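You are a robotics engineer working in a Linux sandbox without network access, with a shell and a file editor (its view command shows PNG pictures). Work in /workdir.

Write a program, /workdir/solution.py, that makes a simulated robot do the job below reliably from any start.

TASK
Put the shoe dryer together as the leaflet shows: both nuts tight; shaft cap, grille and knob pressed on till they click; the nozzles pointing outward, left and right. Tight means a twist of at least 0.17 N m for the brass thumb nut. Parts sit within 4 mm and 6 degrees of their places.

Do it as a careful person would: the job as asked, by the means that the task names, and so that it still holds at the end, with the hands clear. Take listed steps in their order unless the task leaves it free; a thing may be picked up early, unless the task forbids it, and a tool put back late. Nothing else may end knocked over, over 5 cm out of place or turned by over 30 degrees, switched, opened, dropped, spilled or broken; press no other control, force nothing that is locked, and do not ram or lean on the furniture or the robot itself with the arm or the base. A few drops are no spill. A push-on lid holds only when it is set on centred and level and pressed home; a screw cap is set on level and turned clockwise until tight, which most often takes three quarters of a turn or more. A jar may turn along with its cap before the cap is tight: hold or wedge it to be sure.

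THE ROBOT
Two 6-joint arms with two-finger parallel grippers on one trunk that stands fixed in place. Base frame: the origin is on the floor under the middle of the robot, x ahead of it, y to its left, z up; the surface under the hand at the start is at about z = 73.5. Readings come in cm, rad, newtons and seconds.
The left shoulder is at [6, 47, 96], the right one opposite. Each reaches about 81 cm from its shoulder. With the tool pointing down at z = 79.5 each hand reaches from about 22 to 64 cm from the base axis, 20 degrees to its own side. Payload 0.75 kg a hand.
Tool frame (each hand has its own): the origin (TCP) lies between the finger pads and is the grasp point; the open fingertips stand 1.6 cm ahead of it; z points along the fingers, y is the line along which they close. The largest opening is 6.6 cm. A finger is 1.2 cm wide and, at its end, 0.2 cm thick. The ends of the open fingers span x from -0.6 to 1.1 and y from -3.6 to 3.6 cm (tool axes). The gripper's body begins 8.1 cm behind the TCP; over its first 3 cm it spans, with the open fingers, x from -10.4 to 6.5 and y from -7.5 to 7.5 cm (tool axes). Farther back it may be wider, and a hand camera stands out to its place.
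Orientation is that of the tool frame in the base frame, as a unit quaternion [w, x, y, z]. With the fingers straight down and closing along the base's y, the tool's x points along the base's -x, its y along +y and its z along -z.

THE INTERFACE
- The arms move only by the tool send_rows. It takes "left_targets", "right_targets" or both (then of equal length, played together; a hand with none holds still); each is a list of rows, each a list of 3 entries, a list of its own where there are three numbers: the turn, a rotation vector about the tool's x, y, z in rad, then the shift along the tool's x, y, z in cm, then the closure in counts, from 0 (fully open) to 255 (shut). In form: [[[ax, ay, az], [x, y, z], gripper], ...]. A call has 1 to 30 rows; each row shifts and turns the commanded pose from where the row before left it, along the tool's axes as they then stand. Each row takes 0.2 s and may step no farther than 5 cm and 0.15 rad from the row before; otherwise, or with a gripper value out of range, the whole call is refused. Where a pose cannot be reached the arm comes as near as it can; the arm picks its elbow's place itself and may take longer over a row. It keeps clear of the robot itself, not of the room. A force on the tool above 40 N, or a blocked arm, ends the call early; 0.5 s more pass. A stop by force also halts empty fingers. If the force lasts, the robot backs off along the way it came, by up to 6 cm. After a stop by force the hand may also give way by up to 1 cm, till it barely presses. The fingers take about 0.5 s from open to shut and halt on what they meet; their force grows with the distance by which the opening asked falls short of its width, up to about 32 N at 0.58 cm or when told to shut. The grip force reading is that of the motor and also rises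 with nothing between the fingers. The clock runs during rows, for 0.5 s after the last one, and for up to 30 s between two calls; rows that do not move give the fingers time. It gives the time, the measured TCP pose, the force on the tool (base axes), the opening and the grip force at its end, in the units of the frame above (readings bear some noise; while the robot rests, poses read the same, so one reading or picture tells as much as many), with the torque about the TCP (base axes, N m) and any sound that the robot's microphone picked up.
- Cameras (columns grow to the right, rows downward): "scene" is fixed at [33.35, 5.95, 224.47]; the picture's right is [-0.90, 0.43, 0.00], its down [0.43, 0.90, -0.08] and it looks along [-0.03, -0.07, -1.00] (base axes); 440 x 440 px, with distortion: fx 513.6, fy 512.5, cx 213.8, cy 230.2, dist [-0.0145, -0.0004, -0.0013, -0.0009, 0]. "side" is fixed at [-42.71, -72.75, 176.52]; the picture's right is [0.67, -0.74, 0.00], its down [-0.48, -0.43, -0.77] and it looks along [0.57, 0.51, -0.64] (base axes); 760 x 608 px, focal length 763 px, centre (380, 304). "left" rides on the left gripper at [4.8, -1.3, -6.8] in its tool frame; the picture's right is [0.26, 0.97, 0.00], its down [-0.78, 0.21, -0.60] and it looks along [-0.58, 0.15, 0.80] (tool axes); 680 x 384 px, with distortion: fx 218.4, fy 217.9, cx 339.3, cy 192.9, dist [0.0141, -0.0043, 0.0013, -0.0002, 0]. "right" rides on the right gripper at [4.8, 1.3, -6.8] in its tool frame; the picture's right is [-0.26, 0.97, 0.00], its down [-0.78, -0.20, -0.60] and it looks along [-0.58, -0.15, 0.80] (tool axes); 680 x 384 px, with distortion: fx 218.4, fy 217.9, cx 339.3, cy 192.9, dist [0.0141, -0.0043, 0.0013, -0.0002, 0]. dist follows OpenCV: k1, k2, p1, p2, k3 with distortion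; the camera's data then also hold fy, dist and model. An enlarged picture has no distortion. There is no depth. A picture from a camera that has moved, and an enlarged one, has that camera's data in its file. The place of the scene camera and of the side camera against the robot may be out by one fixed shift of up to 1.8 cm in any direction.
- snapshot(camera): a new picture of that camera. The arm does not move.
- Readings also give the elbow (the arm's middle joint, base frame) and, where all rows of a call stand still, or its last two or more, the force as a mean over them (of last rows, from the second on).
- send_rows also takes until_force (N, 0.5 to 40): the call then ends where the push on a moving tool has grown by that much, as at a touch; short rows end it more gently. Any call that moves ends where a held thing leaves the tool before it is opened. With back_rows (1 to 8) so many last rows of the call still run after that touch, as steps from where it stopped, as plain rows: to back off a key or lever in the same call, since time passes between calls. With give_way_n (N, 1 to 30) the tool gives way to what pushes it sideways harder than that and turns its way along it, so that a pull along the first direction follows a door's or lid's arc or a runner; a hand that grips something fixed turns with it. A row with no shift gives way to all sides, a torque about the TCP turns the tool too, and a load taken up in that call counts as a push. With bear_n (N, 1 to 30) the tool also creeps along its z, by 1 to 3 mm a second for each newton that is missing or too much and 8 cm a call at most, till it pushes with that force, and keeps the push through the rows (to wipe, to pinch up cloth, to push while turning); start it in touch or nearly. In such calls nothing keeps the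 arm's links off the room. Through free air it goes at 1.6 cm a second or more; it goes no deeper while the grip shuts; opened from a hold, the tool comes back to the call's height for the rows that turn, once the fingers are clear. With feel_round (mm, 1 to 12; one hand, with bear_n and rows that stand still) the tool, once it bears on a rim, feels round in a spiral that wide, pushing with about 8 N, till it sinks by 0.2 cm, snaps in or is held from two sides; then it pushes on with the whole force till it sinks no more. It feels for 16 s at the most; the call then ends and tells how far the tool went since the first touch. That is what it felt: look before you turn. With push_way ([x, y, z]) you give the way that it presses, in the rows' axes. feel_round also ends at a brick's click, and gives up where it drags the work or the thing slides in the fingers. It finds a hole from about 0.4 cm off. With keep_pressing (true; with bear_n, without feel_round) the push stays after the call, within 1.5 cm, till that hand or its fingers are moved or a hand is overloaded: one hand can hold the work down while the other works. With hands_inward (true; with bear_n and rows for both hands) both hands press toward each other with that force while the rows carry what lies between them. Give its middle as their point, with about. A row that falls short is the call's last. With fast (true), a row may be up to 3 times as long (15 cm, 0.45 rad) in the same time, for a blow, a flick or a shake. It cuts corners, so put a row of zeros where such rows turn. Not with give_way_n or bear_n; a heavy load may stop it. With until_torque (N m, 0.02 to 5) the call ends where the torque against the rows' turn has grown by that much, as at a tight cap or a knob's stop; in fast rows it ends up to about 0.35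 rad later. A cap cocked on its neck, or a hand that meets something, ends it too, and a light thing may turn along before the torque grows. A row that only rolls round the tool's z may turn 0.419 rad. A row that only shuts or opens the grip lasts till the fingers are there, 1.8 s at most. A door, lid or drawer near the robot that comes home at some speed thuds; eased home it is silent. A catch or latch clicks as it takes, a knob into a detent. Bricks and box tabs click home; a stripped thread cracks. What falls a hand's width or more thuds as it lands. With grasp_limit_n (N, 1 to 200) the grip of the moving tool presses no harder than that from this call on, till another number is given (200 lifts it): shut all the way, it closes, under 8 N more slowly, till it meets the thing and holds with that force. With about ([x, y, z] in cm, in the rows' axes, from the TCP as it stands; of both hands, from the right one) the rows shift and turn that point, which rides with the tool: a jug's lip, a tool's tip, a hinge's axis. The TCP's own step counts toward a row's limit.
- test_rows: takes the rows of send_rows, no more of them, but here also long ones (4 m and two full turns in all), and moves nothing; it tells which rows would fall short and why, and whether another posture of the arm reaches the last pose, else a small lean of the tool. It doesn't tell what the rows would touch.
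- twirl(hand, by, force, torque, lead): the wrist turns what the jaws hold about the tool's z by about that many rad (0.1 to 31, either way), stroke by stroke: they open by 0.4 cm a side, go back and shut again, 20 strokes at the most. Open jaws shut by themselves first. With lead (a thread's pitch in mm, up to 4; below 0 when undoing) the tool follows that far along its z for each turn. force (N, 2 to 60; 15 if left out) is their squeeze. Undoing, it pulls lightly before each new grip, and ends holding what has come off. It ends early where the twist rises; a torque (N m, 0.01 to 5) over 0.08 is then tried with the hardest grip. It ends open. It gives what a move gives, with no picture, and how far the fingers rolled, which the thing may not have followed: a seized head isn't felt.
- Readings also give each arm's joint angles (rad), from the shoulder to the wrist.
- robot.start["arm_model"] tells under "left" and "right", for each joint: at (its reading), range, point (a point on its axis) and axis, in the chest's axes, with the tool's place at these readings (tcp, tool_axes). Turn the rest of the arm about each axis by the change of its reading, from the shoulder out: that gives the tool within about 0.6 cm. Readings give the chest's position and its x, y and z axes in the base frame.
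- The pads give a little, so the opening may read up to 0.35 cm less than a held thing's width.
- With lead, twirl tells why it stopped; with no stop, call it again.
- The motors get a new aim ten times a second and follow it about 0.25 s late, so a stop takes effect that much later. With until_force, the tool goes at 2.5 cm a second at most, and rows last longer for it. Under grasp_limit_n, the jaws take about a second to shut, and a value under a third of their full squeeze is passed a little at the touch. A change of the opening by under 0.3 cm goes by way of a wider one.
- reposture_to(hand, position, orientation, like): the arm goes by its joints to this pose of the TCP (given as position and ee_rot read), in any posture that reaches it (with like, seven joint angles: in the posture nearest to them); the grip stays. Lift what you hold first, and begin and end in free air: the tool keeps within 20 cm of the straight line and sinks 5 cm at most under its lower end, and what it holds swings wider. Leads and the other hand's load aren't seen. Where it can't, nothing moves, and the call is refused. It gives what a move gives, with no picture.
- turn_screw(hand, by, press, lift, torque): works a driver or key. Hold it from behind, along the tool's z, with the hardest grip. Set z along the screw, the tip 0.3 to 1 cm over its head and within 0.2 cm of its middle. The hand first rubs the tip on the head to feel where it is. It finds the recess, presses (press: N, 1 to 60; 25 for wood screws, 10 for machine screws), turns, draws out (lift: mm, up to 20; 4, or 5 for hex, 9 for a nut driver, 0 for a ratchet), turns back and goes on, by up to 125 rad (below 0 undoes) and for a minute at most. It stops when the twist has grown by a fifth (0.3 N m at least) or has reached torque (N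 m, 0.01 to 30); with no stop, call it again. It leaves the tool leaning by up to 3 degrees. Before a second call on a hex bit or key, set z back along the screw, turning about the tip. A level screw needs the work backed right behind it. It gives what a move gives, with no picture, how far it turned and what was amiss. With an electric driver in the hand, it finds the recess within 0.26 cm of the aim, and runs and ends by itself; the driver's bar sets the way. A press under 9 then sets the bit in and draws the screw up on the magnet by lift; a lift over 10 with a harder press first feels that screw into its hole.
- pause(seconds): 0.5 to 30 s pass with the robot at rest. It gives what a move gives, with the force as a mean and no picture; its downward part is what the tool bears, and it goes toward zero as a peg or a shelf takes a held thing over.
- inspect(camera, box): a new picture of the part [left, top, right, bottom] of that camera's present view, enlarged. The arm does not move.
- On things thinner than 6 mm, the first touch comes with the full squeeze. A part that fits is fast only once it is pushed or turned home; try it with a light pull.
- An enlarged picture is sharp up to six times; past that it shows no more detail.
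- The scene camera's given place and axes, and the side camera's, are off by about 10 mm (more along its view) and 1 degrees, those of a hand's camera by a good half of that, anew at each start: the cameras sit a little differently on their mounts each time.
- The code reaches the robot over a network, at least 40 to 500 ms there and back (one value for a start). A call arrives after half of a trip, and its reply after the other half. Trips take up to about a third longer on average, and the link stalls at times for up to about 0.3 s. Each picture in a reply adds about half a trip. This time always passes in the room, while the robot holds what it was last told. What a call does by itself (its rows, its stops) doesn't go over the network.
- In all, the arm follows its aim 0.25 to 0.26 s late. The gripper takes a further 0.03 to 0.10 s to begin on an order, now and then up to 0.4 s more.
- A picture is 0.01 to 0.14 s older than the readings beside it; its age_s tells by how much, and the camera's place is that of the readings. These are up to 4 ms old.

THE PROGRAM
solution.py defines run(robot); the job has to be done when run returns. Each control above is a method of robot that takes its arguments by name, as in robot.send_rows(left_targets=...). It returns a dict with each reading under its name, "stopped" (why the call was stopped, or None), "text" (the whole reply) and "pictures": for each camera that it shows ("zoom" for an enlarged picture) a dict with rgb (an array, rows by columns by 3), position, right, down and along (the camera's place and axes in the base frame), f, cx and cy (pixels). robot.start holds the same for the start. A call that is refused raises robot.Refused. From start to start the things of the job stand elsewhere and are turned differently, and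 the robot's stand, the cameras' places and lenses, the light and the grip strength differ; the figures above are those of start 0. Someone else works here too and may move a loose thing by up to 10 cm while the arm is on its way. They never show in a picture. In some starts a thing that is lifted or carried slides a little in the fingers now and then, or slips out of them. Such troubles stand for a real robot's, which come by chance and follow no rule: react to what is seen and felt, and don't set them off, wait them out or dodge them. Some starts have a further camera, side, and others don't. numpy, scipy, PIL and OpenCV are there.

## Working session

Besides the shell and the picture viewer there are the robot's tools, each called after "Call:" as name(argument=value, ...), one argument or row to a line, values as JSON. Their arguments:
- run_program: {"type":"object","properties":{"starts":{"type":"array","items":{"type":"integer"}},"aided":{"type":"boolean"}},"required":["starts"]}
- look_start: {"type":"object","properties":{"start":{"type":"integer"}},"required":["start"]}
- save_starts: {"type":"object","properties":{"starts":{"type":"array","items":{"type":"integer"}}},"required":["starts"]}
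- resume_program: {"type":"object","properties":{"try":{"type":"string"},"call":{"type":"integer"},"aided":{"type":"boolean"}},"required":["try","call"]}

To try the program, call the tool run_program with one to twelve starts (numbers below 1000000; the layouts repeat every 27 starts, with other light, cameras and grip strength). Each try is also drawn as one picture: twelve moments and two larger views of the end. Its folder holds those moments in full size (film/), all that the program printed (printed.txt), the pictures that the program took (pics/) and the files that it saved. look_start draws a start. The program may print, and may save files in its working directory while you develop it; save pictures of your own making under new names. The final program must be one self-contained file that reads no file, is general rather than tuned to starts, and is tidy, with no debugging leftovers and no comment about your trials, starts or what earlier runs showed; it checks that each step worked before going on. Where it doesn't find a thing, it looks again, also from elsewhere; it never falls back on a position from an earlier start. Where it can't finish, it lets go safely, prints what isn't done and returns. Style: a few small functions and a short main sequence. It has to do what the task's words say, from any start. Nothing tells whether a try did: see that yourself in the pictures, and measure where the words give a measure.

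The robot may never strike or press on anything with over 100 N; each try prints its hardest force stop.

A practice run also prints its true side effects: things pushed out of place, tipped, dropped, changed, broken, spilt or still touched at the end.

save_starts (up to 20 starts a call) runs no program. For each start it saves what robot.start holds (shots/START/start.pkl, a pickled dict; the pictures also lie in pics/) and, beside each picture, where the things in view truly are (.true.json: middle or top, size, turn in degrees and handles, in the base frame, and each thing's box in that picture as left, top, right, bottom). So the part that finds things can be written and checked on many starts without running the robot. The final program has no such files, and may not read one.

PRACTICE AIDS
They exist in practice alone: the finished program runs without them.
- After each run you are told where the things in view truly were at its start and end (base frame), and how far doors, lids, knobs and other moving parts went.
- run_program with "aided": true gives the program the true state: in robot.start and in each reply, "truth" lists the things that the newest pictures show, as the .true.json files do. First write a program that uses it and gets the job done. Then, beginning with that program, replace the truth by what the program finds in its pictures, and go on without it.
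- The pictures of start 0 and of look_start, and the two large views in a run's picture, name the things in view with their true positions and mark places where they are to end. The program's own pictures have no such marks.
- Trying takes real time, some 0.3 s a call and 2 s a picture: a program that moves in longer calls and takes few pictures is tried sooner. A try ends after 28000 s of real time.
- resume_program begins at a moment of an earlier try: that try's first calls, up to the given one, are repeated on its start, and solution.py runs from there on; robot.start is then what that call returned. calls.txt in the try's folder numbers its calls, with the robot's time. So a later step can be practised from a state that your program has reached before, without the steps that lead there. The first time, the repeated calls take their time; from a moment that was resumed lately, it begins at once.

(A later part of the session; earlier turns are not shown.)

```bash
cd /workdir; (python t20.py 0 1 2 3 4 5 6 7 8 9 10 11 12 13 > v/t20a.log 2>&1 &) ; (python t20.py 14 15 16 17 18 19 20 21 22 23 24 25 26 > v/t20b.log 2>&1 &) ; cat src/a_geom.py src/b_models.py
```

```text
import collections
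import functools
import itertools
import math
import re

import cv2
import numpy as np
from scipy.interpolate import CubicSpline
from scipy.spatial import ConvexHull
from scipy.spatial.transform import Rotation

TABLE = 73.5
UP = np.array([0.0, 0.0, 1.0])
DEG = math.pi / 180
inv = np.linalg.inv
norm = np.linalg.norm


# ---------------------------------------------------------------- poses

def pose(place=(0, 0, 0), axes=None):
    T = np.eye(4)
    T[:3, 3] = place
    if axes is not None:
        T[:3, :3] = axes
    return T


def turn(vector):
    return cv2.Rodrigues(np.array(vector, float))[0]


def turn_of(axes):
    return Rotation.from_matrix(axes).as_rotvec()


def cross(a, b):
    return a[..., [1, 2, 0]] * b[..., [2, 0, 1]] - a[..., [2, 0, 1]] * b[..., [1, 2, 0]]


def flat(x, y, z, yaw=0.0):
    return pose((x, y, z), turn((0, 0, yaw)))


def yaw_of(T):
    return math.atan2(T[1, 0] - T[0, 1], T[0, 0] + T[1, 1])


def wrap(angle):
    return (angle + math.pi) % (2 * math.pi) - math.pi


def unit(v):
    return v / np.maximum(norm(v, axis=-1, keepdims=True), 1e-9)


def carry(T, points):
    return np.asarray(points, float) @ T[:3, :3].T + T[:3, 3]


def shifted(T, shift):
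    return pose(T[:3, 3] + shift, T[:3, :3])


def nudged(T, step, pivot):
    """T shifted by step[:3] and turned by step[3:] about pivot."""
    R = turn(step[3:])
    return pose(pivot + step[:3] + R @ (T[:3, 3] - pivot), R @ T[:3, :3])


def offset(T, start, point=(0, 0, 0)):
    """Shift of a body point and turn that lead from start to T."""
    return np.r_[carry(T, point) - carry(start, point), turn_of(T[:3, :3] @ start[:3, :3].T)]


def between(a, b):
    """The shortest turn from direction a to direction b."""
    axis = cross(a, b)
    return turn(unit(axis) * math.atan2(norm(axis), np.dot(a, b)))


def angle_between(a, b):
    return math.atan2(norm(cross(a, b)), np.dot(a, b))


# ---------------------------------------------------------------- shapes

class Hull:
    """A convex solid."""

    def __init__(self, corners, planes=None):
        if planes is None:
            hull = ConvexHull(corners)
            corners = hull.points[hull.vertices]
            planes = np.unique(hull.equations.round(5), axis=0)
        self.corners, self.planes = corners, planes
        self.middle = corners.mean(0)
        self.radius = norm(corners - self.middle, axis=1).max()

    def moved(self, T):
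        normals = self.planes[:, :3] @ T[:3, :3].T
        return Hull(carry(T, self.corners), np.c_[normals, self.planes[:, 3] - normals @ T[:3, 3]])

    def gap(self, points):
        return (points @ self.planes[:, :3].T + self.planes[:, 3]).max(-1)

    def hides(self, points, eye, skin=0.04):
        rays = eye - points
        along = np.clip(((self.middle - points) * rays).sum(1) / (rays * rays).sum(1), 0, 1)
        hidden = norm(points + along[:, None] * rays - self.middle, axis=1) < self.radius
        if hidden.any():
            height = points[hidden] @ self.planes[:, :3].T + self.planes[:, 3] + skin
            rate = rays[hidden] @ self.planes[:, :3].T
            cut = -height / np.where(abs(rate) < 1e-9, 1e-9, rate)
            enter = np.where(rate < 0, cut, 0).max(1)
            hidden[hidden] = np.maximum(enter, 0) < np.where(rate >= 0, cut, 1).min(1)
        return hidden


class Shape:
    """What a thing shows: sharp edges (point, tangent, shade), round sections whose
    outline depends on the view (centre, axis, shade, radius, taper) and solid hulls.
    Shade is 1 where the inner (left) side is the lighter one, -1 the darker, 0 either."""

    def __init__(self, edges=(), sections=(), hulls=()):
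        self.edges = np.reshape(edges, (-1, 7))
        self.sections = np.reshape(sections, (-1, 9))
        self.hulls = list(hulls)

    def __add__(self, other):
        return Shape(np.r_[self.edges, other.edges], np.r_[self.sections, other.sections],
                     self.hulls + other.hulls)

    def moved(self, T):
        def move(rows):
            return np.c_[carry(T, rows[:, :3]), rows[:, 3:6] @ T[:3, :3].T, rows[:, 6:]]
        return Shape(move(self.edges), move(self.sections), [h.moved(T) for h in self.hulls])

    def at(self, *places):
        return sum((self.moved(flat(*p)) for p in places), Shape())

    def corners(self):
        return np.concatenate([h.corners for h in self.hulls] or [self.edges[:, :3]])

    def middle(self):
        return (self.corners.min(0) + self.corners.max(0)) / 2

    def radius(self):
        return norm(self.corners - self.middle, axis=1).max()

    def body(self):
        """Points spread through the inside."""
        points = np.random.default_rng(0).uniform(self.corners.min(0), self.corners.max(0), (1000, 3))
        return points[np.min([h.gap(points) for h in self.hulls], 0) < -0.08][:40]

    def contours(self, eye):
        """Points and tangents of all edges and outlines, as seen from eye."""
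        centre, axis, shade, radius, taper = np.split(self.sections, [3, 6, 7, 8], axis=1)
        rise = ((eye - centre) * axis).sum(1, keepdims=True)
        across = eye - centre - rise * axis
        cos = (radius + taper * rise) / np.maximum(norm(across, axis=1, keepdims=True), 1e-6)
        sin = np.sqrt(np.clip(1 - cos ** 2, 0, 1))
        rows = [self.edges]
        for side in (-1, 1):
            out = cos * unit(across) + side * sin * cross(axis, unit(across))
            point = centre + radius * out
            tangent = unit(cross(eye - point, out - taper * axis))
            rows.append(np.c_[point, tangent, shade][abs(cos[:, 0]) < 0.97])
        return np.concatenate(rows)


def circle(radius, z, shade=0, count=None):
    a = np.linspace(0, 2 * math.pi, count or 16 + 12 * round(radius * 2), endpoint=False)
    return Shape([(radius * math.cos(t), radius * math.sin(t), z, -math.sin(t), math.cos(t), 0, shade) for t in a])


def path(points, shade=0, spacing=0.25):
    shape = Shape()
    for a, b in itertools.pairwise(np.array(points, float)):
        count = max(1, round(norm(b - a) / spacing))
        shape += Shape([(*(a + (k + 0.5) / count * (b - a)), *unit(b - a), shade) for k in range(count)])
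    return shape


def rectangle(x, y, z, shade=0, corner=0.0, spacing=0.25):
    """The level outline from -x to x and -y to y, its corners rounded."""
    angles = np.linspace(0, math.pi / 2, 4 if corner else 1)
    points = [(a * (x - corner) + corner * math.cos(t), b * (y - corner) + corner * math.sin(t), z)
              for k, (a, b) in enumerate([(1, 1), (-1, 1), (-1, -1), (1, -1)]) for t in angles + k * math.pi / 2]
    return path(points + points[:1], shade, spacing)


def solid(*spans):
    return Shape(hulls=[Hull(np.array(list(itertools.product(*spans)), float))])


def block(x, y, low, high, shade=0, spacing=0.25):
    shape = solid((-x, x), (-y, y), (low, high)) + rectangle(x, y, high, shade, 0, spacing)
    for a, b in itertools.product((-x, x), (-y, y)):
        shape += path([(a, b, low), (a, b, high)], 0, spacing)
    return shape


def cone(r0, z0, r1, z1, shade=0, spacing=0.2):
    count = max(1, round((z1 - z0) / spacing))
    steps = (np.arange(count) + 0.5) / count
    sections = [(0, 0, z0 + s * (z1 - z0), 0, 0, 1, shade, r0 + s * (r1 - r0), (r1 - r0) / (z1 - z0)) for s in steps]
    corners = np.r_[circle(r0, z0, 0, 14).edges, circle(r1, z1, 0, 14).edges][:, :3]
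    return Shape(sections=sections, hulls=[Hull(corners)])


def rod(radius, low, high, shade=0, spacing=0.2):
    return cone(radius, low, radius, high, shade, spacing)


def ring(inner, outer, z):
    """A level ring that is lighter than what lies beside it."""
    return circle(inner, z, -1) + circle(outer, z, 1)


def bead(edges, radius, shade=0):
    """A rounded edge whose middle line runs along the given edges."""
    rows = edges.edges
    return Shape(sections=np.c_[rows[:, :6], np.tile((shade, radius, 0), (len(rows), 1))])


def horn(knots, count=28):
    """A bent pipe through the knots (x, z, radius); also the pose of its mouth."""
    curve = CubicSpline(np.linspace(0, 1, len(knots)), knots)
    steps = np.linspace(0, 1, count + 1)
    sections, frames = [], []
    for (x, z, r), (dx, dz, dr) in zip(curve(steps), curve(steps, 1)):
        frames.append(pose((x, 0, z), turn((0, math.atan2(dx, dz), 0))))
        sections.append((x, 0, z, *frames[-1][:3, 2], 0, r, dr / math.hypot(dx, dz)))
    rims = [circle(s[7] - 0.02, 0, 0, 12).moved(T).edges[:, :3] for s, T in zip(sections, frames)]
    hulls = [Hull(np.r_[a, b]) for a, b in itertools.pairwise(rims[::4])]
    return Shape(sections=sections, hulls=hulls), frames[-1]


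# ---------------------------------------------------------------- the parts (cm, origin under the middle)

FEET, RIM, DECK, SPIGOT = 0.2, 6.0, 6.4, 2.0
RINGS = [(9.2, 0), (-9.2, 0)]
GUIDES = [(4.2, 0), (-4.2, 0)]
STUDS = [(0, 5.6), (0, -5.6)]
TIMER = (5.2, -5.2)
SPIGOTS = [(10.2, 4.0), (-10.2, 4.0), (10.2, -4.0), (-10.2, -4.0)]
PEGS = [(x, 0) for x in (-10.65, -3.55, 3.55, 10.65)]
MARKS = {"housing": block(1.49, 1.28, 0.4, 5.12, 1, 0.3).at((5.22, -5.3, 0)),
         "lid": circle(0.435, 0.4, -1).at((*TIMER, 0)), "nut": circle(0.32, 1.56, -1, 30)}
PLATFORM = solid((-20, 17.5), (-61, 61), (76.8, 84.2)) + rod(9, 84.2, 100).at((6, 47, 0), (6, -47, 0))


def at_height(spots, z):
    return [(x, y, z) for x, y in spots]


def pin(radius, low, high, face, shade):
    return rod(radius, low, high - 0.2, shade) + circle(face, high, 1)


def box_shape():
    """The outside of the housing."""
    shape = rectangle(13.35, 7.45, 0.1, -1, 0.9, 0.5) + solid((-13.2, 13.2), (-7.2, 7.2), (0, 0.4))
    for k in (-1, 1):
        shape += solid((-13.0, 13.0), (k * 7.1, k * 7.5), (0.2, 5.85))
        shape += solid((k * 13.1, k * 13.5), (-7.0, 7.0), (0.2, 5.85))
    return shape


def pins_shape():
    """The studs and the timer's shaft."""
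    return (pin(0.24, RIM, 7.85, 0.21, 0).at(*at_height(STUDS, 0))
            + pin(0.295, 5.2, 7.3, 0.21, -1).at((*TIMER, 0)))


def inside_shape():
    """What the open housing shows."""
    corners = [(0.79, 2.72), (0.79, 3.59), (-0.79, 3.59), (-0.79, 2.72), (-0.49, 2.72), (-0.49, 3.31),
               (0.49, 3.31), (0.49, 2.72), (0.79, 2.72)]
    guide = path(at_height(corners, 3.4), 1) + solid((-0.75, 0.75), (3.35, 3.55), (0.4, 3.3))
    return (bead(rectangle(13.3, 7.28, 5.8, 0, 0.65, 0.4), 0.16)
            + ring(2.09, 2.41, 1.5).at(*at_height(RINGS, 0))
            + guide.at(*[(x, y, 0, a) for x, y in GUIDES for a in (0, math.pi)])
            + circle(2.04, 1.53, 1) + pin(0.29, 1.7, 4.75, 0.19, -1)
            + (rod(0.79, 0.4, RIM, -1, 0.4) + circle(0.79, RIM)).at(*at_height(STUDS, 0))
            + MARKS["housing"])


def lid_shape():
    spigot = (rod(1.3, 0.4, 2.15) + cone(1.3, 2.15, 1.19, 2.6) + ring(0.98, 1.19, 2.6) + circle(1.3, 0.4, -1))
    return (solid((-13.5, 13.5), (-7.5, 7.5), (0, 0.4)) + rectangle(13.5, 7.5, 0.4, 1, 0, 0.4)
            + circle(2.37, 0.4, -1) + circle(0.36, 0.4, -1).at(*at_height(STUDS, 0))
            + MARKS["lid"] + spigot.at(*at_height(SPIGOTS, 0)))


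def filter_shape():
    frame = path([(0.2, -0.4, 0.79), (2.8, -0.4, 0.79), (2.8, -0.4, 4.36), (0.2, -0.4, 4.36), (0.2, -0.4, 0.79)], -1)
    return block(3.2, 0.4, 0, 4.8, 1) + frame.at((0, 0, 0), (-3, 0, 0)).at((0, 0, 0, 0), (0, 0, 0, math.pi))


def grille_shape():
    rings = sum((circle(r, 1.17) for r in (2.19, 1.8, 1.59, 1.2, 0.99, 0.6)), Shape())
    return rod(2.8, 0.28, 1.17) + circle(2.8, 0.28) + circle(2.8, 1.17) + rod(2.3, 0, 0.28) + rings


def tube_shape(height):
    shoulder = height - SPIGOT
    return (rod(1.7, 0, shoulder - 0.04, -1) + circle(1.71, 0, -1) + circle(1.68, shoulder - 0.04)
            + rod(1.3, shoulder, height - 0.3) + circle(1.14, height) + circle(1.03, height, -1))


def nozzle_shape():
    pipe, mouth = horn([(-0.03, 2.4, 1.74), (0.275, 4.1, 1.59), (1.125, 5.165, 1.484),
                        (2.67, 5.93, 1.287), (4.21, 6.455, 1.036)])
    opening = circle(0.87, 0.03, -1, 40) + circle(0.98, 0.03, 0, 40)
    return pipe + opening.moved(mouth) + rod(1.72, 0, 2.4) + circle(1.72, 0)


SHAPES = {
    "housing": box_shape() + pins_shape() + inside_shape(),
    "closed housing": box_shape() + pins_shape() + lid_shape().at((0, 0, RIM)),
    "lid": lid_shape(),
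    "fan": (Shape(hulls=rod(2.7, 0, 2.2).hulls) + ring(2.09, 2.7, 2.2) + ring(0.35, 0.7, 2.2)
            + circle(2.68, 0) + circle(2.7, 2.0, 1)),
    "cap": (rod(0.7, 0, 1.2, 0, 0.1) + circle(0.7, 0, 0, 40) + circle(0.7, 1.2, 0, 40)
            + cone(0.7, 1.2, 0.37, 1.5) + circle(0.37, 1.5, 1, 30)),
    "filter": filter_shape(),
    "pot": rod(2.0, 0, 4.0) + circle(1.99, 0.05) + bead(circle(1.8, 3.97), 0.2) + Shape(hulls=rod(1.85, 4, 4.2).hulls),
    "nut": (rod(1.19, 0.66, 1.56, 0, 0.1) + circle(1.19, 0.66, 0, 50) + circle(1.17, 1.56, 0, 70) + MARKS["nut"]
            + Shape(hulls=rod(0.55, 0, 0.66).hulls)),
    "grille": grille_shape(),
    "knob": rod(1.2, 0, 1.35, 0, 0.1) + circle(1.19, 0, 0, 50) + circle(1.14, 1.46, 1, 70),
    "long tube": tube_shape(14.2),
    "short tube": tube_shape(8.2),
    "nozzle": nozzle_shape(),
    "rack": block(12.6, 2.4, 0, 0.8, 1, 0.4) + (rod(1.1, 0.8, 2.0) + circle(1.1, 2.0)).at(*at_height(PEGS, 0)),
    "stand": block(2.7, 3.8, 0, 2.4),
}


def finger_edges(width):
    """The fingers' outline as the hand camera sees it, in the tool frame."""
    shape = Shape()
    for k in (-1, 1):
        corners = [(1.49, 1.58, -1.5), (0.89, 0.15, 1.6), (0.89, 0, 1.6), (-0.12, 0, 1.6), (-2.09, 0.56, -4)]
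        shape += path([(x, k * (width / 2 + y), z) for x, y, z in corners], -k, 0.12)
    return shape


FINGER = np.array([(1.6, -0.15, 0.9, 0, 0.2), (-1.5, -1.25, 1.5, 0.1, 1.6),
                   (-5.5, -2.9, 3.1, 0.2, 3.1), (-8.1, -3, 3, 0.2, 3.1)])
PALM = [((-3, 3), (-8.2, 8.2), (-11, -8)), ((-11, -3), (-2.9, 2.9), (-14.5, -9.6)),
        ((3, 6.7), (-2.7, 2.7), (-11, -6.5)), ((-3.8, 3.8), (-3.8, 3.8), (-24, -11))]
PALM_HULLS = [solid(*spans).hulls[0] for spans in PALM]


def finger_hulls(width, margin=0.0):
    return [Hull(np.array([(x, k * (width / 2 + y), z + margin) for z, x0, x1, y0, y1 in FINGER
                           for x in (x0 - margin, x1 + margin) for y in (y0 - margin, y1 + margin)])) for k in (-1, 1)]


@functools.cache
def hand_points(width):
    """Points on the skin of the hand, in the tool frame; the fingers come first."""
    points = []
    for z in (1.6, 1.1, 0.5, -0.2, -1, -2, -3.2, -4.5, -6):
        x0, x1, y0, y1 = (np.interp(-z, -FINGER[:, 0], column) for column in FINGER.T[1:])
        points += [(x, k * (width / 2 + y), z) for x in np.linspace(x0, x1, 3) for y in (y0, y1) for k in (-1, 1)]
    for spans in PALM:
        grid = itertools.product(*[np.linspace(a, b, 2 + int((b - a) / 2.8)) for a, b in spans])
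        points += [p for p in grid if any(v in span for v, span in zip(p, spans))]
    return np.array(points)
```

```bash
cd /workdir; cat src/c_track.py src/d_chain.py
```

```text
# ---------------------------------------------------------------- fitting shapes to pictures

PAD = 48


class Lens:
    """A pinhole camera at a pose."""

    def __init__(self, picture, camera):
        self.f, self.centre = picture["f"], np.array([picture["cx"], picture["cy"]])
        self.size, self.camera, self.eye = np.array(picture["rgb"].shape[1::-1]), camera, camera[:3, 3]

    def local(self, points):
        return (points - self.camera[:3, 3]) @ self.camera[:3, :3]

    def pixels(self, points):
        p = self.local(points)
        return self.centre + self.f * p[..., :2] / np.maximum(p[..., 2:], 0.1)

    def inside(self, points, margin=3):
        at = self.pixels(points)
        return ((at > margin) & (at < self.size - 1 - margin)).all(-1) & (self.local(points)[..., 2] > 1)

    def on_level(self, pixels, z):
        """Where the rays of these pixels meet the height z."""
        flat_rays = (np.asarray(pixels, float) - self.centre) / self.f
        rays = flat_rays @ self.camera[:3, :2].T + self.camera[:3, 2]
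        return self.camera[:3, 3] + rays * (z - self.camera[2, 3]) / np.minimum(rays[..., 2:], -0.05)


class View(Lens):
    """An undistorted picture, its camera's pose and the solids that block it."""

    def __init__(self, picture, camera, blockers=()):
        super().__init__(picture, camera)
        self.rgb, self.blockers, self.maps = np.ascontiguousarray(picture["rgb"]), list(blockers), {}
        light = cv2.GaussianBlur(np.log(self.rgb.astype(np.float32) + 20), (0, 0), 0.9)
        gx, gy = (cv2.Sobel(light, -1, a, 1 - a, scale=1 / 8) for a in (1, 0))
        mean = np.full((1, 3), 1 / 3)
        self.tensor = cv2.merge([cv2.transform(g, mean) for g in (gx * gx, gx * gy, gy * gy)])
        self.slope = cv2.merge([cv2.transform(g, mean) for g in (gx, gy)])
        self.faint = max(0.018, 3.0 * math.sqrt(np.median(self.tensor[::4, ::4, 0])))

    def free(self, points):
        seen = self.inside(points)
        if seen.any():
            aim = unit(points[seen].mean(0) - self.eye)
            spread = math.acos(min(1, (unit(points[seen] - self.eye) @ aim).min()))
            for hull in self.blockers:
                way = hull.middle - self.eye
                far = math.sqrt(way @ way)
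                if far < hull.radius or math.acos(min(1, way @ aim / far)) < spread + math.asin(hull.radius / far):
                    seen[seen] = ~hull.hides(points[seen], self.eye)
        return seen

    def visible(self, shape, T, most=1200):
        """The contour samples of the shape at T (in its own frame) that this view shows."""
        eye = carry(inv(T), self.camera[:3, 3])
        rows = shape.contours(eye)
        rows = rows[self.free(carry(T, rows[:, :3]))]
        rows = rows[abs((unit(rows[:, :3] - eye) * rows[:, 3:6]).sum(1)) < 0.985]
        rows = rows[np.linspace(0, len(rows) - 1, min(len(rows), most)).astype(int)]
        for hull in shape.hulls:
            rows = rows[~hull.hides(rows[:, :3], eye)]
        return rows

    def project(self, rows, T):
        points = carry(T, rows[:, :3])
        at = self.pixels(points)
        along = unit(self.pixels(points + 0.01 * rows[:, 3:6] @ T[:3, :3].T) - at)
        return points, at, np.c_[-along[:, 1], along[:, 0]]

    def sample(self, image, at):
        at = at.astype(np.float32)
        return cv2.remap(image, at[..., 0], at[..., 1], cv2.INTER_LINEAR)

    def contrast(self, tensor, nx, ny):
        """Edge contrast across the normal (nx, ny), less that along it."""
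        across = nx * nx * tensor[..., 0] + 2 * nx * ny * tensor[..., 1] + ny * ny * tensor[..., 2]
        along = tensor[..., 0] + tensor[..., 2] - across
        return np.sqrt(np.maximum(across - 3 * along, 0))

    def nearest_edges(self, at, normals, shades, reach):
        """Per sample: the signed distance to the likeliest edge, and its strength."""
        steps = np.arange(-reach - 1, reach + 2)
        spots = at[:, None] + steps[:, None] * normals[:, None]
        along = 1.5 * np.c_[normals[:, 1], -normals[:, 0]][:, None]
        tensor = sum(self.sample(self.tensor, spots + k * along) for k in (-1, 0, 1)) / 3
        c = self.contrast(tensor, normals[:, :1], normals[:, 1:])
        left, mid, right = c[:, :-2], c[:, 1:-1], c[:, 2:]
        rise = (self.sample(self.slope, spots[:, 1:-1]) * normals[:, None]).sum(2) * shades[:, None]
        strength = (mid / (mid + 0.5 * self.faint)) ** 2 * ((mid > left) & (mid >= right) & (rise <= 0))
        best = np.arange(len(at)), (strength * np.exp(-(steps[1:-1] / (1.3 * reach)) ** 2)).argmax(1)
        fine = 0.5 * (left - right)[best] / np.minimum((left - 2 * mid + right)[best], -1e-9)
        return steps[1:-1][best[1]] + np.clip(fine, -0.5, 0.5), strength[best]

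    def edge_maps(self, cell):
        """Coarse, padded maps of edge strength for eight directions."""
        if cell not in self.maps:
            maps = []
            for a in np.arange(8) * math.pi / 8:
                c = self.contrast(self.tensor, math.cos(a), math.sin(a))
                c = cv2.dilate(c * c / (c * c + 2 * self.faint ** 2), np.ones((cell + 1, cell + 1)))
                maps.append(np.pad(cv2.GaussianBlur(c[cell // 2::cell, cell // 2::cell], (0, 0), 0.6), PAD))
            self.maps[cell] = maps
        return self.maps[cell]

    def best_shifts(self, shape, T, reach, count, paint=None):
        """Scores and poses, shifted across the view by up to reach cm, where the edges
        match best; with a paint mask, also where the body lies on that paint."""
        rows = self.visible(shape, T, 160)
        if len(rows) < 12:
            return []
        points, at, normals = self.project(rows, T)
        scale = self.f / self.local(points)[:, 2].mean()
        cell = int(np.clip(math.sqrt(reach * scale) / 2, 2, 8))
        n = min(math.ceil(reach * scale / cell), PAD - 2)
        maps = self.edge_maps(cell)
        bins = np.round(np.arctan2(normals[:, 1], normals[:, 0]) * 8 / math.pi).astype(int) % 8
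        corners = (at // cell).astype(int) + PAD - n
        score = sum(maps[b][v:v + 2 * n + 1, u:u + 2 * n + 1] for b, (u, v) in zip(bins, corners)) / len(at)
        if paint is not None:
            grid = cell * np.stack(np.meshgrid(*[np.arange(-n, n + 1)] * 2), -1).reshape(-1, 2)
            body = self.sample(paint, self.pixels(carry(T, shape.body))[:, None] + grid)
            score *= body.mean(0).reshape(score.shape) ** 0.5
        peaks = np.argwhere(score == cv2.dilate(score, np.ones((5, 5))))
        peaks = peaks[np.argsort(-score[tuple(peaks.T)])[:count]]
        middle = points.mean(0)
        aims = middle + (peaks[:, ::-1] - n) @ self.camera[:3, :2].T * cell / scale
        return [(score[tuple(p)], pose(self.eye, between(middle - self.eye, aim - self.eye)) @ pose(-self.eye) @ T)
                for p, aim in zip(peaks, aims)]


class Fit:
    """A fitted pose, the share of its edges that were found, and its covariance about the middle."""

    def __init__(self, T, score=0.0, count=0, cover=np.eye(6) * 99, middle=(0, 0, 0)):
        self.T, self.score, self.count, self.cover, self.middle = T, score, count, cover, middle
        self.spread = np.sqrt(np.diag(cover))


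def doubt(shift, tilt, axes=np.eye(3)):
    """Information matrix for a pose known to shift (cm) and tilt (degrees) along axes."""
    sigma = np.r_[np.broadcast_to(shift, 3), np.broadcast_to(tilt, 3) * DEG]
    frame = np.kron(np.eye(2), axes)
    return frame @ np.diag(sigma ** -2.0) @ frame.T


def edge_equations(view, rows, T, pivot, reach):
    points, at, normals = view.project(rows, T)
    miss, strength = view.nearest_edges(at, normals, rows[:, 6], reach)
    p = view.local(points)
    pull = np.c_[normals, -(normals * p[:, :2]).sum(1) / p[:, 2]] * (view.f / p[:, 2:]) @ view.camera[:3, :3].T
    return np.c_[pull, cross(points - pivot, pull)], miss, strength, view.f / p[:, 2]


def refine(shape, views, T, prior, information, reaches=(9, 6, 4, 3, 2, 2)):
    """Move T till the shape's edges lie on those of the views."""
    middle = shape.middle
    for k, reach in enumerate(reaches):
        if k % 2 == 0:
            seen = [(v, rows) for v in views for rows in [v.visible(shape, T)] if len(rows) > 5]
        if not seen:
            return Fit(T)
        pivot = carry(T, middle)
        parts = [edge_equations(v, rows, T, pivot, reach) for v, rows in seen]
        J, miss, strength, scale = (np.concatenate(p) for p in zip(*parts))
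        noise = np.hypot(0.6, 0.012 * scale)
        drift, step = offset(T, prior, middle), np.zeros(6)
        for width in (0.6 * reach, 0.35 * reach, 0.2 * reach):
            weight = strength / (1 + ((miss - J @ step) / np.hypot(width, noise)) ** 2) ** 2
            weight *= 0.15 / (noise ** 2 + 0.01 * reach ** 2)
            H = J.T @ (J * weight[:, None]) + information
            step = np.linalg.solve(H, J.T @ (weight * miss) - information @ drift)
        T = nudged(T, step, pivot)
    score = np.mean(strength * np.exp(-0.5 * ((miss - J @ step) / (1.6 * noise)) ** 2))
    return Fit(T, score, len(miss), inv(H), middle)


def locate(shape, views, prior, information, reach=0.0, tries=3):
    """The best fit within about reach cm of the prior pose."""
    starts = [prior] + ([T for _, T in views[0].best_shifts(shape, prior, reach, tries)] if reach else [])
    fits = [refine(shape, views, T, prior, information) for T in starts]
    most = max(f.count for f in fits)
    return max(fits, key=lambda f: f.score * min(1, f.count / (0.6 * most + 1)))


# ---------------------------------------------------------------- kinematics and calibration

SIDES = ("left", "right")
REACH = 59.7
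JOINTS_LOW = np.array([-1.9, -1.2, 0, -1.75, 0.2, -2.8])
JOINTS_HIGH = np.array([1.9, 1.16, 2.85, 1.75, 2.08, 2.8])


def about_y(a):
    c, s = math.cos(a), math.sin(a)
    return np.array([[c, 0, s], [0, 1, 0], [-s, 0, c]])


def about_z(a):
    c, s = math.cos(a), math.sin(a)
    return np.array([[c, -s, 0], [s, c, 0], [0, 0, 1]])


def camera_pose(picture):
    u, _, v = np.linalg.svd(np.c_[picture["right"], picture["down"], picture["along"]])
    return pose(picture["position"], u @ v)


def read_pose(reply, side):
    w, x, y, z = reply[side + "_ee_rot"]
    return pose(reply[side + "_position"], Rotation.from_quat([x, y, z, w]).as_matrix())


class Chain:
    """One arm's geometry, in the angles swing, shoulder, elbow, roll, pitch and spin."""

    def __init__(self, start, side):
        model = start["arm_model"][side]
        _, shoulder, _, elbow, _, wrist, _ = np.array(model["point"])
        self.shoulder = shoulder + start["chest position"]
        self.upper, self.lower, self.hand = norm(elbow - shoulder), norm(wrist - elbow), norm(model["tcp"] - wrist)
        self.bend = angle_between(UP, elbow - shoulder) - model["at"][1]

    def links(self, q):
        """Elbow, wrist and tool pose."""
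        swing = about_z(q[0])
        elbow = self.shoulder + self.upper * (swing @ about_y(q[1] + self.bend))[:, 2]
        forearm = swing @ about_y(q[1] + q[2])
        wrist = elbow + self.lower * forearm[:, 2]
        axes = forearm @ about_z(q[3]) @ about_y(q[4]) @ about_z(q[5])
        return elbow, wrist, pose(wrist + self.hand * axes[:, 2], axes)

    def tool(self, q):
        return self.links(q)[2]

    def levers(self, q, point):
        """How a point of the tool moves with each joint."""
        return np.array([carry(self.tool(q + d), point) - carry(self.tool(q), point) for d in np.eye(6) * 1e-5]) / 1e-5

    def wrist(self, T):
        """Where the wrist is from the shoulder; like joints, it takes one pose or many."""
        return T[..., :3, 3] - self.hand * T[..., :3, 2] - self.shoulder

    def joints(self, T):
        x, y, z = np.moveaxis(self.wrist(T), -1, 0)
        square = x * x + y * y + z * z - self.upper ** 2 - self.lower ** 2
        knee = np.arccos(np.clip(square / (2 * self.upper * self.lower), -1, 1))
        lift = np.arctan2(self.lower * np.sin(knee), self.upper + self.lower * np.cos(knee))
        swing, upper = np.arctan2(y, x), np.arctan2(np.hypot(x, y), z) - lift
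        c, s, down, out = np.cos(swing), np.sin(swing), np.cos(upper + knee), np.sin(upper + knee)
        forearm = np.stack([c * down, s * down, -out, -s, c, 0 * c, c * out, s * out, down], -1)
        M = forearm.reshape(*np.shape(c), 3, 3) @ T[..., :3, :3]
        return np.stack([swing, upper - self.bend, knee + self.bend, np.arctan2(M[..., 1, 2], M[..., 0, 2]),
                         np.arccos(np.clip(M[..., 2, 2], -1, 1)), np.arctan2(M[..., 2, 1], -M[..., 2, 0])], -1)

    def forearm(self, T):
        """Points along the underside of the forearm."""
        q = self.joints(T)
        swing, drop = q[..., None, 0], q[..., None, 1] + self.bend
        elbow = self.upper * np.stack([np.cos(swing) * np.sin(drop), np.sin(swing) * np.sin(drop), np.cos(drop)], -1)
        return self.shoulder - 4 * UP + elbow + np.linspace(0, 1, 7)[:, None] * (self.wrist(T)[..., None, :] - elbow)

    def strain(self, T):
        """How awkward a pose is for the arm: infinite where it is out of reach."""
        q, far = self.joints(T), norm(self.wrist(T), axis=-1)
        room = np.minimum(q - JOINTS_LOW, JOINTS_HIGH - q).min(-1)
        cost = 0.6 * np.maximum(far - 57, 0) + 6 * np.maximum(0.3 - room, 0) + 0.1 * np.maximum(25 - far, 0)
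        return np.where((room > 0) & (far < REACH), cost, np.inf)


class Calibration:
    """A Kalman filter for the joints' errors, the cameras' mounts and the housing's place."""

    SLOTS = {"left": 0, "right": 15, "scene": 30, "side": 36, "housing": 42}

    def __init__(self, start):
        self.chains = {side: Chain(start, side) for side in SIDES}
        self.mounts = {name: camera_pose(picture) for name, picture in start["pictures"].items()}
        for side in SIDES:
            self.mounts[side] = inv(read_pose(start, side)) @ self.mounts[side]
        arm = np.r_[[0.4] * 3, np.array([0.7] * 3 + [0.6, 0.5, 0.5, 3, 3, 3, 0.4, 0.4, 0.4]) * DEG]
        fixed = [1.2] * 3 + [1.2 * DEG] * 3
        self.state, self.cover = np.zeros(45), np.diag(np.r_[arm, arm, fixed, fixed, 9, 9, 1] ** 2)

    def errors(self, side, q, state=None):
        """How far the joints truly lie from their readings: zero errors and sag."""
        x = (self.state if state is None else state)[self.SLOTS[side] + 6:]
        pitch = q[1] + q[2]
        sag = (0, x[6] * math.sin(q[1] + 0.2), x[7] * math.sin(pitch), 0, x[8] * math.sin(pitch + q[4]), 0)
        return x[:6] + sag

    def mount(self, name, state=None):
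        x = (self.state if state is None else state)[self.SLOTS[name]:]
        return self.mounts[name] @ pose(x[:3], turn(x[3:6]))

    def camera(self, name, q=None, state=None):
        if name not in SIDES:
            return self.mount(name, state)
        return self.chains[name].tool(q + self.errors(name, q, state)) @ self.mount(name, state)

    def housing(self, state=None):
        x, y, yaw = (self.state if state is None else state)[-3:]
        return flat(x, y, TABLE + FEET, yaw)

    def doubt_housing(self, shift, yaw, T=None):
        if T is not None:
            self.state[-3:] = *T[:2, 3], yaw_of(T)
        self.cover[-3:, -3:] += np.diag([shift ** 2, shift ** 2, yaw ** 2])

    def update(self, miss, cover, most=np.inf):
        """Take in a measurement whose miss(state) should be zero, unless it is too unlikely."""
        x = self.state.copy()
        for _ in range(2):
            here = miss(x)
            J = np.array([miss(x + d) - here for d in np.eye(len(x)) * 1e-5]).T / 1e-5
            news, spread = J @ (x - self.state) - here, J @ self.cover @ J.T + cover
            surprise = math.sqrt(news @ np.linalg.solve(spread, news))
            gain = self.cover @ J.T @ inv(spread + cover * max(0, surprise - 3.5) ** 2)
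            x = self.state + gain @ news
        if surprise < most:
            self.state, self.cover = x, self.cover - gain @ J @ self.cover
        return surprise < most

    def see_housing(self, name, q, view, fit):
        """Take in a sighting of the housing; one that does not fit means that it has slid."""
        def miss(x):
            return offset(self.camera(name, q, x) @ inv(view.camera) @ fit.T, self.housing(x), fit.middle)

        cover = 4 * fit.cover + inv(doubt(0.04, 0.12))
        if not self.update(miss, cover, 4):
            self.doubt_housing(1.0, 3 * DEG)
            self.update(miss, cover)

    def see_fingers(self, side, view, fit):
        seen = inv(view.camera) @ fit.T
        self.update(lambda x: offset(self.mount(side, x) @ seen, np.eye(4), fit.middle),
                    4 * fit.cover + inv(doubt(0.02, 0.15)))
```

```bash
cd /workdir; cat src/e_arm.py src/f_find.py
```

```text
# ---------------------------------------------------------------- moving and looking

OPEN = 6.6
STIFFNESS = np.array([300, 320, 170, 65, 65, 65]) * 100
STRIDE = np.array([3.5, 3.5, 4, 4, 4, 5.5]) * DEG


class Trouble(Exception):
    """A step that did not work out; lost is a thing whose place is no longer known."""

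    def __init__(self, text, lost=None):
        super().__init__(text)
        self.lost = lost


def closure_for(width):
    return round(255 * float(np.clip(1 - width / OPEN, 0, 1)))


def steps_between(a, b, size):
    count = max(1, math.ceil(np.max(np.abs(b - a) / size)))
    return [a + (b - a) * k / count for k in range(1, count + 1)]


def line(start, end, spacing):
    step = offset(end, start)
    count = max(1, math.ceil(norm(step[:3]) / spacing), math.ceil(norm(step[3:]) / 0.1))
    return [nudged(start, step * k / count, start[:3, 3]) for k in range(1, count + 1)]


def zoom_box(view, middle, radius):
    """The part of a view that holds a ball, or None where enlarging gains little."""
    half = max(radius * view.f / max(view.local(middle)[2], 1), view.size[1] / 12) * view.size / view.size[1]
    if half[1] > 0.4 * view.size[1]:
        return None
    at = np.clip(view.pixels(middle), half, view.size - 1 - half)
    return [int(v) for v in np.round(np.r_[at - half, at + half])]


class Arm:
    """One arm. Poses given to it and by it are true ones; joint angles are as read."""

    def __init__(self, robot, side, calibration):
        self.robot, self.side, self.calibration = robot, side, calibration
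        self.chain, self.lens = calibration.chains[side], robot.start["pictures"][side]
        self.lag, self.stiction = np.zeros(6), np.array([0.13, 1.2, 0.3, 0.15, 0.22, 0.15]) * DEG
        self.closure, self.load, self.held, self.snapped = 0, None, None, False
        self.note(robot.start)

    def note(self, reply):
        self.reply = reply
        self.q = self.chain.joints(read_pose(reply, self.side))
        self.width = reply[self.side + "_grip_width"]
        self.force = np.array(reply[self.side + "_contact_force"])
        self.snapped |= bool(re.search("heard:.*(snap|click)", reply["text"]))
        if self.load:
            self.load.T = self.tool() @ self.held

    def tool(self, q=None):
        q = self.q if q is None else q
        return self.chain.tool(q + self.calibration.errors(self.side, q))

    def joints_for(self, T):
        q = self.chain.joints(T)
        return q - self.calibration.errors(self.side, q)

    def send(self, aims, **options):
        """Send the commanded poses that follow the present one as rows."""
        rows, last = [], self.chain.tool(self.q + self.lag)
        for aim in aims:
            for T in line(last, aim, 4.5):
                step, last = inv(last) @ T, T
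                rows.append([turn_of(step[:3, :3]).tolist(), step[:3, 3].tolist(), self.closure])
        for k in range(0, len(rows), 30):
            if self.play_rows(rows[k:k + 30], **options):
                break
        return self.reply["stopped"]

    def play_rows(self, rows, **options):
        self.note(self.robot.send_rows(**{self.side + "_targets": rows}, **options))
        if self.load and self.width < GRIPS[self.load.kind].width - 0.7:
            thing, self.load, self.lag = self.load, None, np.zeros(6)
            raise Trouble(f"the {thing.kind} is not in the fingers", thing)
        return self.reply["stopped"]

    def spin(self, angle, **options):
        """Turn the last joint alone."""
        count = math.ceil(abs(angle) / 0.4) or 1
        return self.play_rows([[[0, 0, angle / count], [0, 0, 0], self.closure]] * count, **options)

    def play(self, q):
        """How far each joint's aim has to lead before friction lets it follow."""
        lever = norm(self.chain.links(q)[1][:2] - self.chain.shoulder[:2])
        return self.stiction * (1, 0.23 + 0.0154 * lever, 1, 1, 1, 1)

    def follow(self, path, **options):
        """Go through these joint angles, leading each joint by its play."""
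        lag, last, run, aims = self.lag, self.q, np.zeros(6), [self.chain.tool(self.q + self.lag)]
        for q in path:
            run, play = np.where(run * (q - last) >= 0, run, 0) + q - last, self.play(q)
            lag = lag.clip(-play, play)
            lag = lag + (np.sign(run) * play - lag) * np.clip(abs(run) / (0.12 * DEG) - 0.3, 0, 1)
            aims.append(self.chain.tool(q + lag))
            last = q
        stopped = self.send(aims[1:], **options)
        if stopped:
            way = unit(aims[-1][:3, 3] - aims[-2][:3, 3])
            here = self.chain.tool(self.q)[:3, 3]
            aim = min(aims[1:], key=lambda T: norm(T[:3, 3] - here))
            self.lag = self.chain.joints(shifted(aim, way * (way @ (here - aim[:3, 3])))) - self.q
        else:
            reversed_ = (abs(run) > 1.5 * DEG) & (self.lag * np.sign(run) < -0.6 * play)
            self.stiction += 0.15 * reversed_ * np.clip((last - self.q) * np.sign(run), -self.stiction, 0.5 * DEG)
            self.lag = np.where(abs(run) > DEG, lag, np.clip(last + lag - self.q, -play, play))
        return stopped

    def lead(self, change):
        """Change the joints' aims by this much."""
        aim = self.q + self.lag + change
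        self.send([self.chain.tool(aim)])
        self.lag = aim - self.q

    def nudge(self, step, pivot):
        self.lead(self.joints_for(nudged(self.tool(), step, pivot)) - self.joints_for(self.tool()))

    def bear(self, force, point):
        """One step toward bearing on a point of the tool with this force and no other."""
        self.lead(0.7 * self.chain.levers(self.q, point) @ (self.force - force) / STIFFNESS)

    def relax(self):
        self.lead(-self.lag)

    def glide(self, T, spacing=2.0, **options):
        return self.follow([self.joints_for(P) for P in line(self.tool(), T, spacing)], **options)

    def swing(self, T):
        return self.follow(steps_between(self.q, self.joints_for(T), STRIDE))

    def ease(self, T, force):
        """Go straight to T unless something holds the tool back; tell how far is left."""
        for _ in range(4):
            before = norm((T - self.tool())[:3, 3])
            stopped = self.glide(T, 0.5, until_force=force)
            left = norm((T - self.tool())[:3, 3])
            print("   ease", round(before, 2), "left", round(left, 2), self.force, str(stopped)[:40])  #dbg
            if left < 0.2 or stopped and before - left < 0.25:
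                break
        return left

    def grip(self, width):
        self.closure = closure_for(width)
        self.play_rows([[[0, 0, 0], [0, 0, 0], self.closure]] * 2)

    def hulls(self):
        """Solids that stand for the hand and the arm."""
        elbow, wrist, _ = self.chain.links(self.q)
        hulls = [hull.moved(self.tool()) for hull in finger_hulls(self.width, 0.5) + PALM_HULLS]
        for a, b in ((self.chain.shoulder, elbow), (elbow, wrist)):
            hulls += rod(5, -4, norm(b - a) + 4).moved(pose(a, between(UP, b - a))).hulls
        return hulls

    def camera(self):
        return self.calibration.camera(self.side, self.q)

    def look(self, middle=None, radius=None, kind=View):
        """The hand camera's whole view, or the enlarged part round a ball."""
        height, width = self.lens["rgb"].shape[:2]
        box = None if middle is None else zoom_box(Lens(self.lens, self.camera()), middle, radius)
        picture = self.robot.inspect(camera=self.side, box=box or [0, 0, width, height])["pictures"]["zoom"]
        return kind(picture, self.camera(), [hull.moved(self.tool()) for hull in finger_hulls(self.width, 0.1)])

    def find_fingers(self):
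        """Measure how the camera sits on the hand."""
        for radius, reach, depths in ((99, 1.5, np.arange(-3, 4) * 0.5), (3.5, 0.2, [0])):
            shape, tool = finger_edges(self.width), self.tool()
            view = self.look(carry(tool, (0, 0, 1)), radius)
            view.blockers = []
            fits = [locate(shape, [view], shifted(tool, d * view.camera[:3, 2]), doubt(0.6, 0.8), reach) for d in depths]
            fit = refine(shape, [view], max(fits, key=lambda f: f.score).T, tool, doubt(0.6, 0.8))
            print(self.side, "fingers", round(fit.score, 2), offset(fit.T, tool, (0, 0, 1.6))[:3])  #dbg
            if fit.score < 0.66:
                return False
            self.calibration.see_fingers(self.side, view, fit)
        return True


# ---------------------------------------------------------------- finding things

TINTS = {  # hue, saturation and brightness, measured against the table's wood
    "orange": ((-74, -48), (0.65, 9), (-9, 9)),
    "yellow": ((-100, -73), (0.52, 9), (-9, 9)),
    "red": ((-46, -15), (0.42, 9), (-9, 9)),
    "green": ((-195, -150), (0.1, 9), (-9, 9)),
    "blue": ((-250, -210), (0.15, 9), (-9, 9)),
    "white": ((-270, 90), (0, 0.24), (0.15, 9)),
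    "glare": ((-270, 90), (0, 0.6), (0.45, 9)),
    "grey": ((-270, 90), (0, 0.2), (-9, 0.2)),
    "black": ((-270, 90), (0, 0.45), (-9, -0.75)),
    "beech": ((-75, -50), (0.385, 0.62), (-0.15, 9)),
}

Kind = collections.namedtuple("Kind", "count tints yaws foot least")
KINDS = {
    "housing": Kind(1, "grey black", range(0, 180, 6), FEET, 0.22),
    "lid": Kind(1, "white", range(0, 180, 6), 0, 0.17),
    "long tube": Kind(2, "grey black", [0], 0, 0.33),
    "nozzle": Kind(4, "orange", range(0, 360, 24), 0, 0.2),
    "short tube": Kind(2, "grey black", [0], 0, 0.38),
    "filter": Kind(2, "blue white", range(0, 180, 15), 0.6, 0.42),
    "pot": Kind(2, "green white", [0], 0, 0.27),
    "fan": Kind(1, "yellow", [0], 0, 0.35),
    "grille": Kind(1, "grey black", [0], 0, 0.38),
    "nut": Kind(2, "yellow white glare", [0], 0, 0.4),
    "knob": Kind(1, "white", [0], 0, 0.3),
    "cap": Kind(1, "red", [0], 0, 0.42),
    "rack": Kind(1, "beech", range(0, 180, 6), 0, 0.17),
}
FALLEN = {  # which of its own directions points down when a thing does not stand
    "nozzle": [(0.05, 0.977, 0.207), (0.05, -0.977, 0.207), (-0.4, 0, 0.92)],
    "long tube": [(1, 0, 0)], "short tube": [(1, 0, 0)], "pot": [(1, 0, 0)],
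}
BENCH = (17.5, 84), (-72, 66)


def table_grid(spacing, x=BENCH[0], y=BENCH[1], z=TABLE):
    return np.stack(np.meshgrid(np.arange(*x, spacing), np.arange(*y, spacing), [z], indexing="ij"), -1)[:, :, 0]


class Survey(View):
    """A wide view that is searched by colour and shape."""

    def __init__(self, picture, camera, blockers=()):
        super().__init__(picture, camera, blockers)
        self.open = np.ones(self.rgb.shape[:2], np.uint8)
        self.backdrop = np.zeros(self.open.shape, bool)
        self.claim(self.blockers)
        light = np.log(cv2.GaussianBlur(self.rgb.astype(np.float32), (0, 0), 0.8) + 8)
        grid = table_grid(1.5, (26, 66)).reshape(-1, 3)
        seen = self.sample(light, self.pixels(grid[self.free(grid)])[None])[0]
        warmth = seen[:, 0] - seen[:, 2]
        red, green, blue = cv2.split(light - np.median(seen[warmth >= np.quantile(warmth, 0.35)], 0).astype(np.float32))
        a, b = red - green + 0.17, blue - (red + green) / 2 - 0.3
        self.strange = np.hypot(a - 0.17, b + 0.3)
        colour = cv2.merge([(np.degrees(np.arctan2(b, a)) + 270) % 360 - 270, np.hypot(a, b), (red + green + blue) / 3])
        self.masks = {name: cv2.inRange(colour, *zip(*ranges)) // 255 for name, ranges in TINTS.items()}
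        self.edge, self.level, self.ghosts = BENCH[0][0], 0.0, []

    def claim(self, hulls):
        """Keep later searches off these solids."""
        for hull in hulls:
            if self.local(hull.corners)[:, 2].min() > 0.5:
                cv2.fillConvexPoly(self.open, cv2.convexHull(self.pixels(hull.corners).round().astype(np.int32)), 0)

    def paint(self, tints):
        mask = functools.reduce(cv2.max, [self.masks[name] for name in tints.split()])
        return (mask * self.open * ~self.backdrop).astype(np.float32)

    def from_above(self, image, grid):
        return self.sample(image, self.pixels(grid)) * self.inside(grid)

    def table_edge(self):
        """How near to the robot the table's wood comes."""
        grid = table_grid(0.5, (15, 40), (-50, 50))
        strange = np.quantile(self.sample(self.strange, self.pixels(grid)), 0.3, axis=1)
        return grid[np.argmax(strange < 0.065), 0, 0]

    def claim_backdrop(self):
        """Keep later searches off the wall, the leaflet and other broad things."""
        scale = self.f / (self.eye[2] - TABLE)
        other = cv2.morphologyEx((self.strange > 0.15).astype(np.uint8), cv2.MORPH_OPEN, np.ones((3, 3)))
        other = cv2.morphologyEx(other, cv2.MORPH_CLOSE, np.ones((round(scale),) * 2)) * self.open
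        core = cv2.distanceTransform(other, cv2.DIST_L2, 3) > 4.5 * scale
        self.backdrop = (cv2.distanceTransform((~core).astype(np.uint8), cv2.DIST_L2, 3) < 7 * scale) & (other > 0)

    def blobs(self, paint, radius, z, near, count):
        """Places at the height z where patches of paint of about this radius lie."""
        grid = table_grid(0.4, z=z)
        top = self.from_above(paint, grid) * (grid[..., 0] > self.edge - 1)
        size = radius / 0.4
        blob = cv2.GaussianBlur(top, (0, 0), 0.45 * size) - 0.9 * cv2.GaussianBlur(top, (0, 0), 1.1 * size)
        if near is not None:
            blob *= norm(grid[..., :2] - near[0][:2], axis=2) < near[1]
        least = max(0.03, 0.2 * blob.max())
        while count and blob.max() > least:
            row, column = np.unravel_index(blob.argmax(), blob.shape)
            cv2.circle(blob, (int(column), int(row)), int(5 + 0.6 * size), 0, -1)
            count -= 1
            yield grid[row, column]

    def search(self, kind, downs, near):
        """Likely fits of this kind of thing, resting in these ways; near is a place and a distance."""
        shape, paint, guesses = SHAPES[kind], self.paint(KINDS[kind].tints), []
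        girth = np.ptp(shape.corners, axis=0).prod() ** (1 / 3) / 2 * (1.5 if shape.radius > 10 else 1)
        for down in downs:
            rest = resting(kind, pose(axes=between(np.array(down), -UP)), self.level or None)
            middle = carry(rest, shape.middle)
            for place in self.blobs(paint, girth, middle[2], near, 3 * KINDS[kind].count + (2 if shape.radius > 10 else 7)):
                found = []
                for yaw in KINDS[kind].yaws if down[2] == -1 else range(0, 360, 24):
                    T = flat(*place, yaw * DEG) @ pose(-middle) @ rest
                    found += [(score, self.grounded(kind, S, T)) for score, S
                              in self.best_shifts(shape, T, 1.5 + 0.45 * shape.radius, 2, paint)]
                guesses += distinct(found, 3)
        guesses = distinct(guesses, 5 * KINDS[kind].count + (0 if shape.radius > 10 else 5))
        fits = [refine(shape, [self], T, T, self.unsure(kind, T)) for _, T in guesses]
        return [self.facing(kind, fit) for fit in fits] if kind in ("housing", "lid") else fits

    def unsure(self, kind, T):
        if self.level:
            return doubt((3, 3, 1), (10, 10, 30))
        if kind == "nozzle":
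            return doubt((3, 3, 0.3), (3, 3, 30) if T[2, 2] > 0.99 else (8, 8, 30))
        return doubt((3, 3, 0.02), (0.05, 0.05, 10))

    def facing(self, kind, fit):
        """Of a fit and its half turn, the one on which the timer's side is right."""
        ways = [fit.T, fit.T @ flat(0, 0, 0, math.pi)]
        T = max(ways, key=lambda T: refine(MARKS[kind], [self], T, T, doubt(0.05, 0.1), (3, 2)).score)
        return refine(SHAPES[kind], [self], T, T, self.unsure(kind, T), (3, 2))

    def grounded(self, kind, seen, rest):
        """The attitude rest, moved level to where the pose seen lies in the picture."""
        middle = carry(rest, SHAPES[kind].middle)
        return shifted(rest, self.on_level(self.pixels(carry(seen, SHAPES[kind].middle)), middle[2]) - middle)

    def merit(self, kind, fit, paint):
        share = self.sample(paint, self.pixels(carry(fit.T, SHAPES[kind].body))[None]).mean()
        if kind in ("nut", "knob"):
            hole = refine(MARKS["nut"], [self], fit.T, fit.T, doubt(0.08, 0.1), (3, 2)).score
            share = min(share, 0.35 + 0.6 * (hole if kind == "nut" else 1 - hole))
        belied = sum(ghost.kind == kind and norm(ghost.T[:3, 3] - fit.T[:3, 3]) < 1.5 for ghost in self.ghosts)
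        return fit.score * min(1, share / 0.7) * 0.75 ** belied

    def take(self, kind, count, near=None):
        """Up to count poses of this kind of thing, standing or else fallen; they are claimed."""
        if kind == "nozzle":
            return self.choose(kind, count, self.search(kind, [-UP] + FALLEN[kind], near))
        found = self.choose(kind, count, self.search(kind, [-UP], near))
        if len(found) < count and kind in FALLEN:
            found += self.choose(kind, count - len(found), self.search(kind, FALLEN[kind], near))
        return found

    def choose(self, kind, count, fits):
        found = []
        while fits and len(found) < count:
            paint = self.paint(KINDS[kind].tints)
            merits = [self.merit(kind, fit, paint) * (1 - 0.002 * abs(fit.T[1, 3])) for fit in fits]
            if max(merits) < KINDS[kind].least:
                break
            found.append(fits[np.argmax(merits)].T)
            print("  found", kind, round(max(merits), 2), found[-1][:3, 3], round(found[-1][2, 2], 2))  #dbg
            hulls = [hull.moved(found[-1]) for hull in SHAPES[kind].hulls]
            self.claim(hulls)
            self.blockers += hulls
        return found

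    def clutter(self, grid):
        """Over a grid on the table: guessed heights of what is not known, and where the wood is bare."""
        cell = grid[1, 0, 0] - grid[0, 0, 0]
        seen = cv2.erode(self.from_above(self.open, grid), np.ones((round(1.4 / cell),) * 2))
        seen &= grid[..., 0] > self.edge + 1
        other = (self.from_above(self.strange, grid) > 0.13) * seen
        other = cv2.morphologyEx(other, cv2.MORPH_OPEN, np.ones((round(0.8 / cell),) * 2))
        depth = cell * cv2.distanceTransform(cv2.morphologyEx(other, cv2.MORPH_CLOSE, np.ones((7, 7))), cv2.DIST_L2, 3)
        broad = self.from_above(self.backdrop.astype(np.uint8), grid) * seen
        heights = np.where(broad, 4 * cv2.dilate(depth, np.ones((round(4 / cell),) * 2)), 4 * depth).clip(0, 32)
        return (TABLE - 0.1 + heights).astype(np.float32), self.inside(grid) & (grid[..., 0] > self.edge + 1)


def distinct(guesses, count):
    """The best of these scored poses, without near repeats."""
    kept = []
    for score, T in sorted(guesses, key=lambda guess: -guess[0]):
        if len(kept) < count and all(norm(T[:3, 3] - S[:3, 3]) > 0.6 or norm(T[:3, :3] - S[:3, :3]) > 0.3 for _, S in kept):
            kept.append((score, T))
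    return kept


def resting(kind, T, foot=None):
    """T, raised or lowered till the thing stands on the table."""
    foot = -0.2 if kind == "nozzle" and T[2, 2] < 0.5 else KINDS[kind].foot if foot is None else foot
    return shifted(T, UP * (TABLE + foot - carry(T, SHAPES[kind].corners)[:, 2].min()))
```

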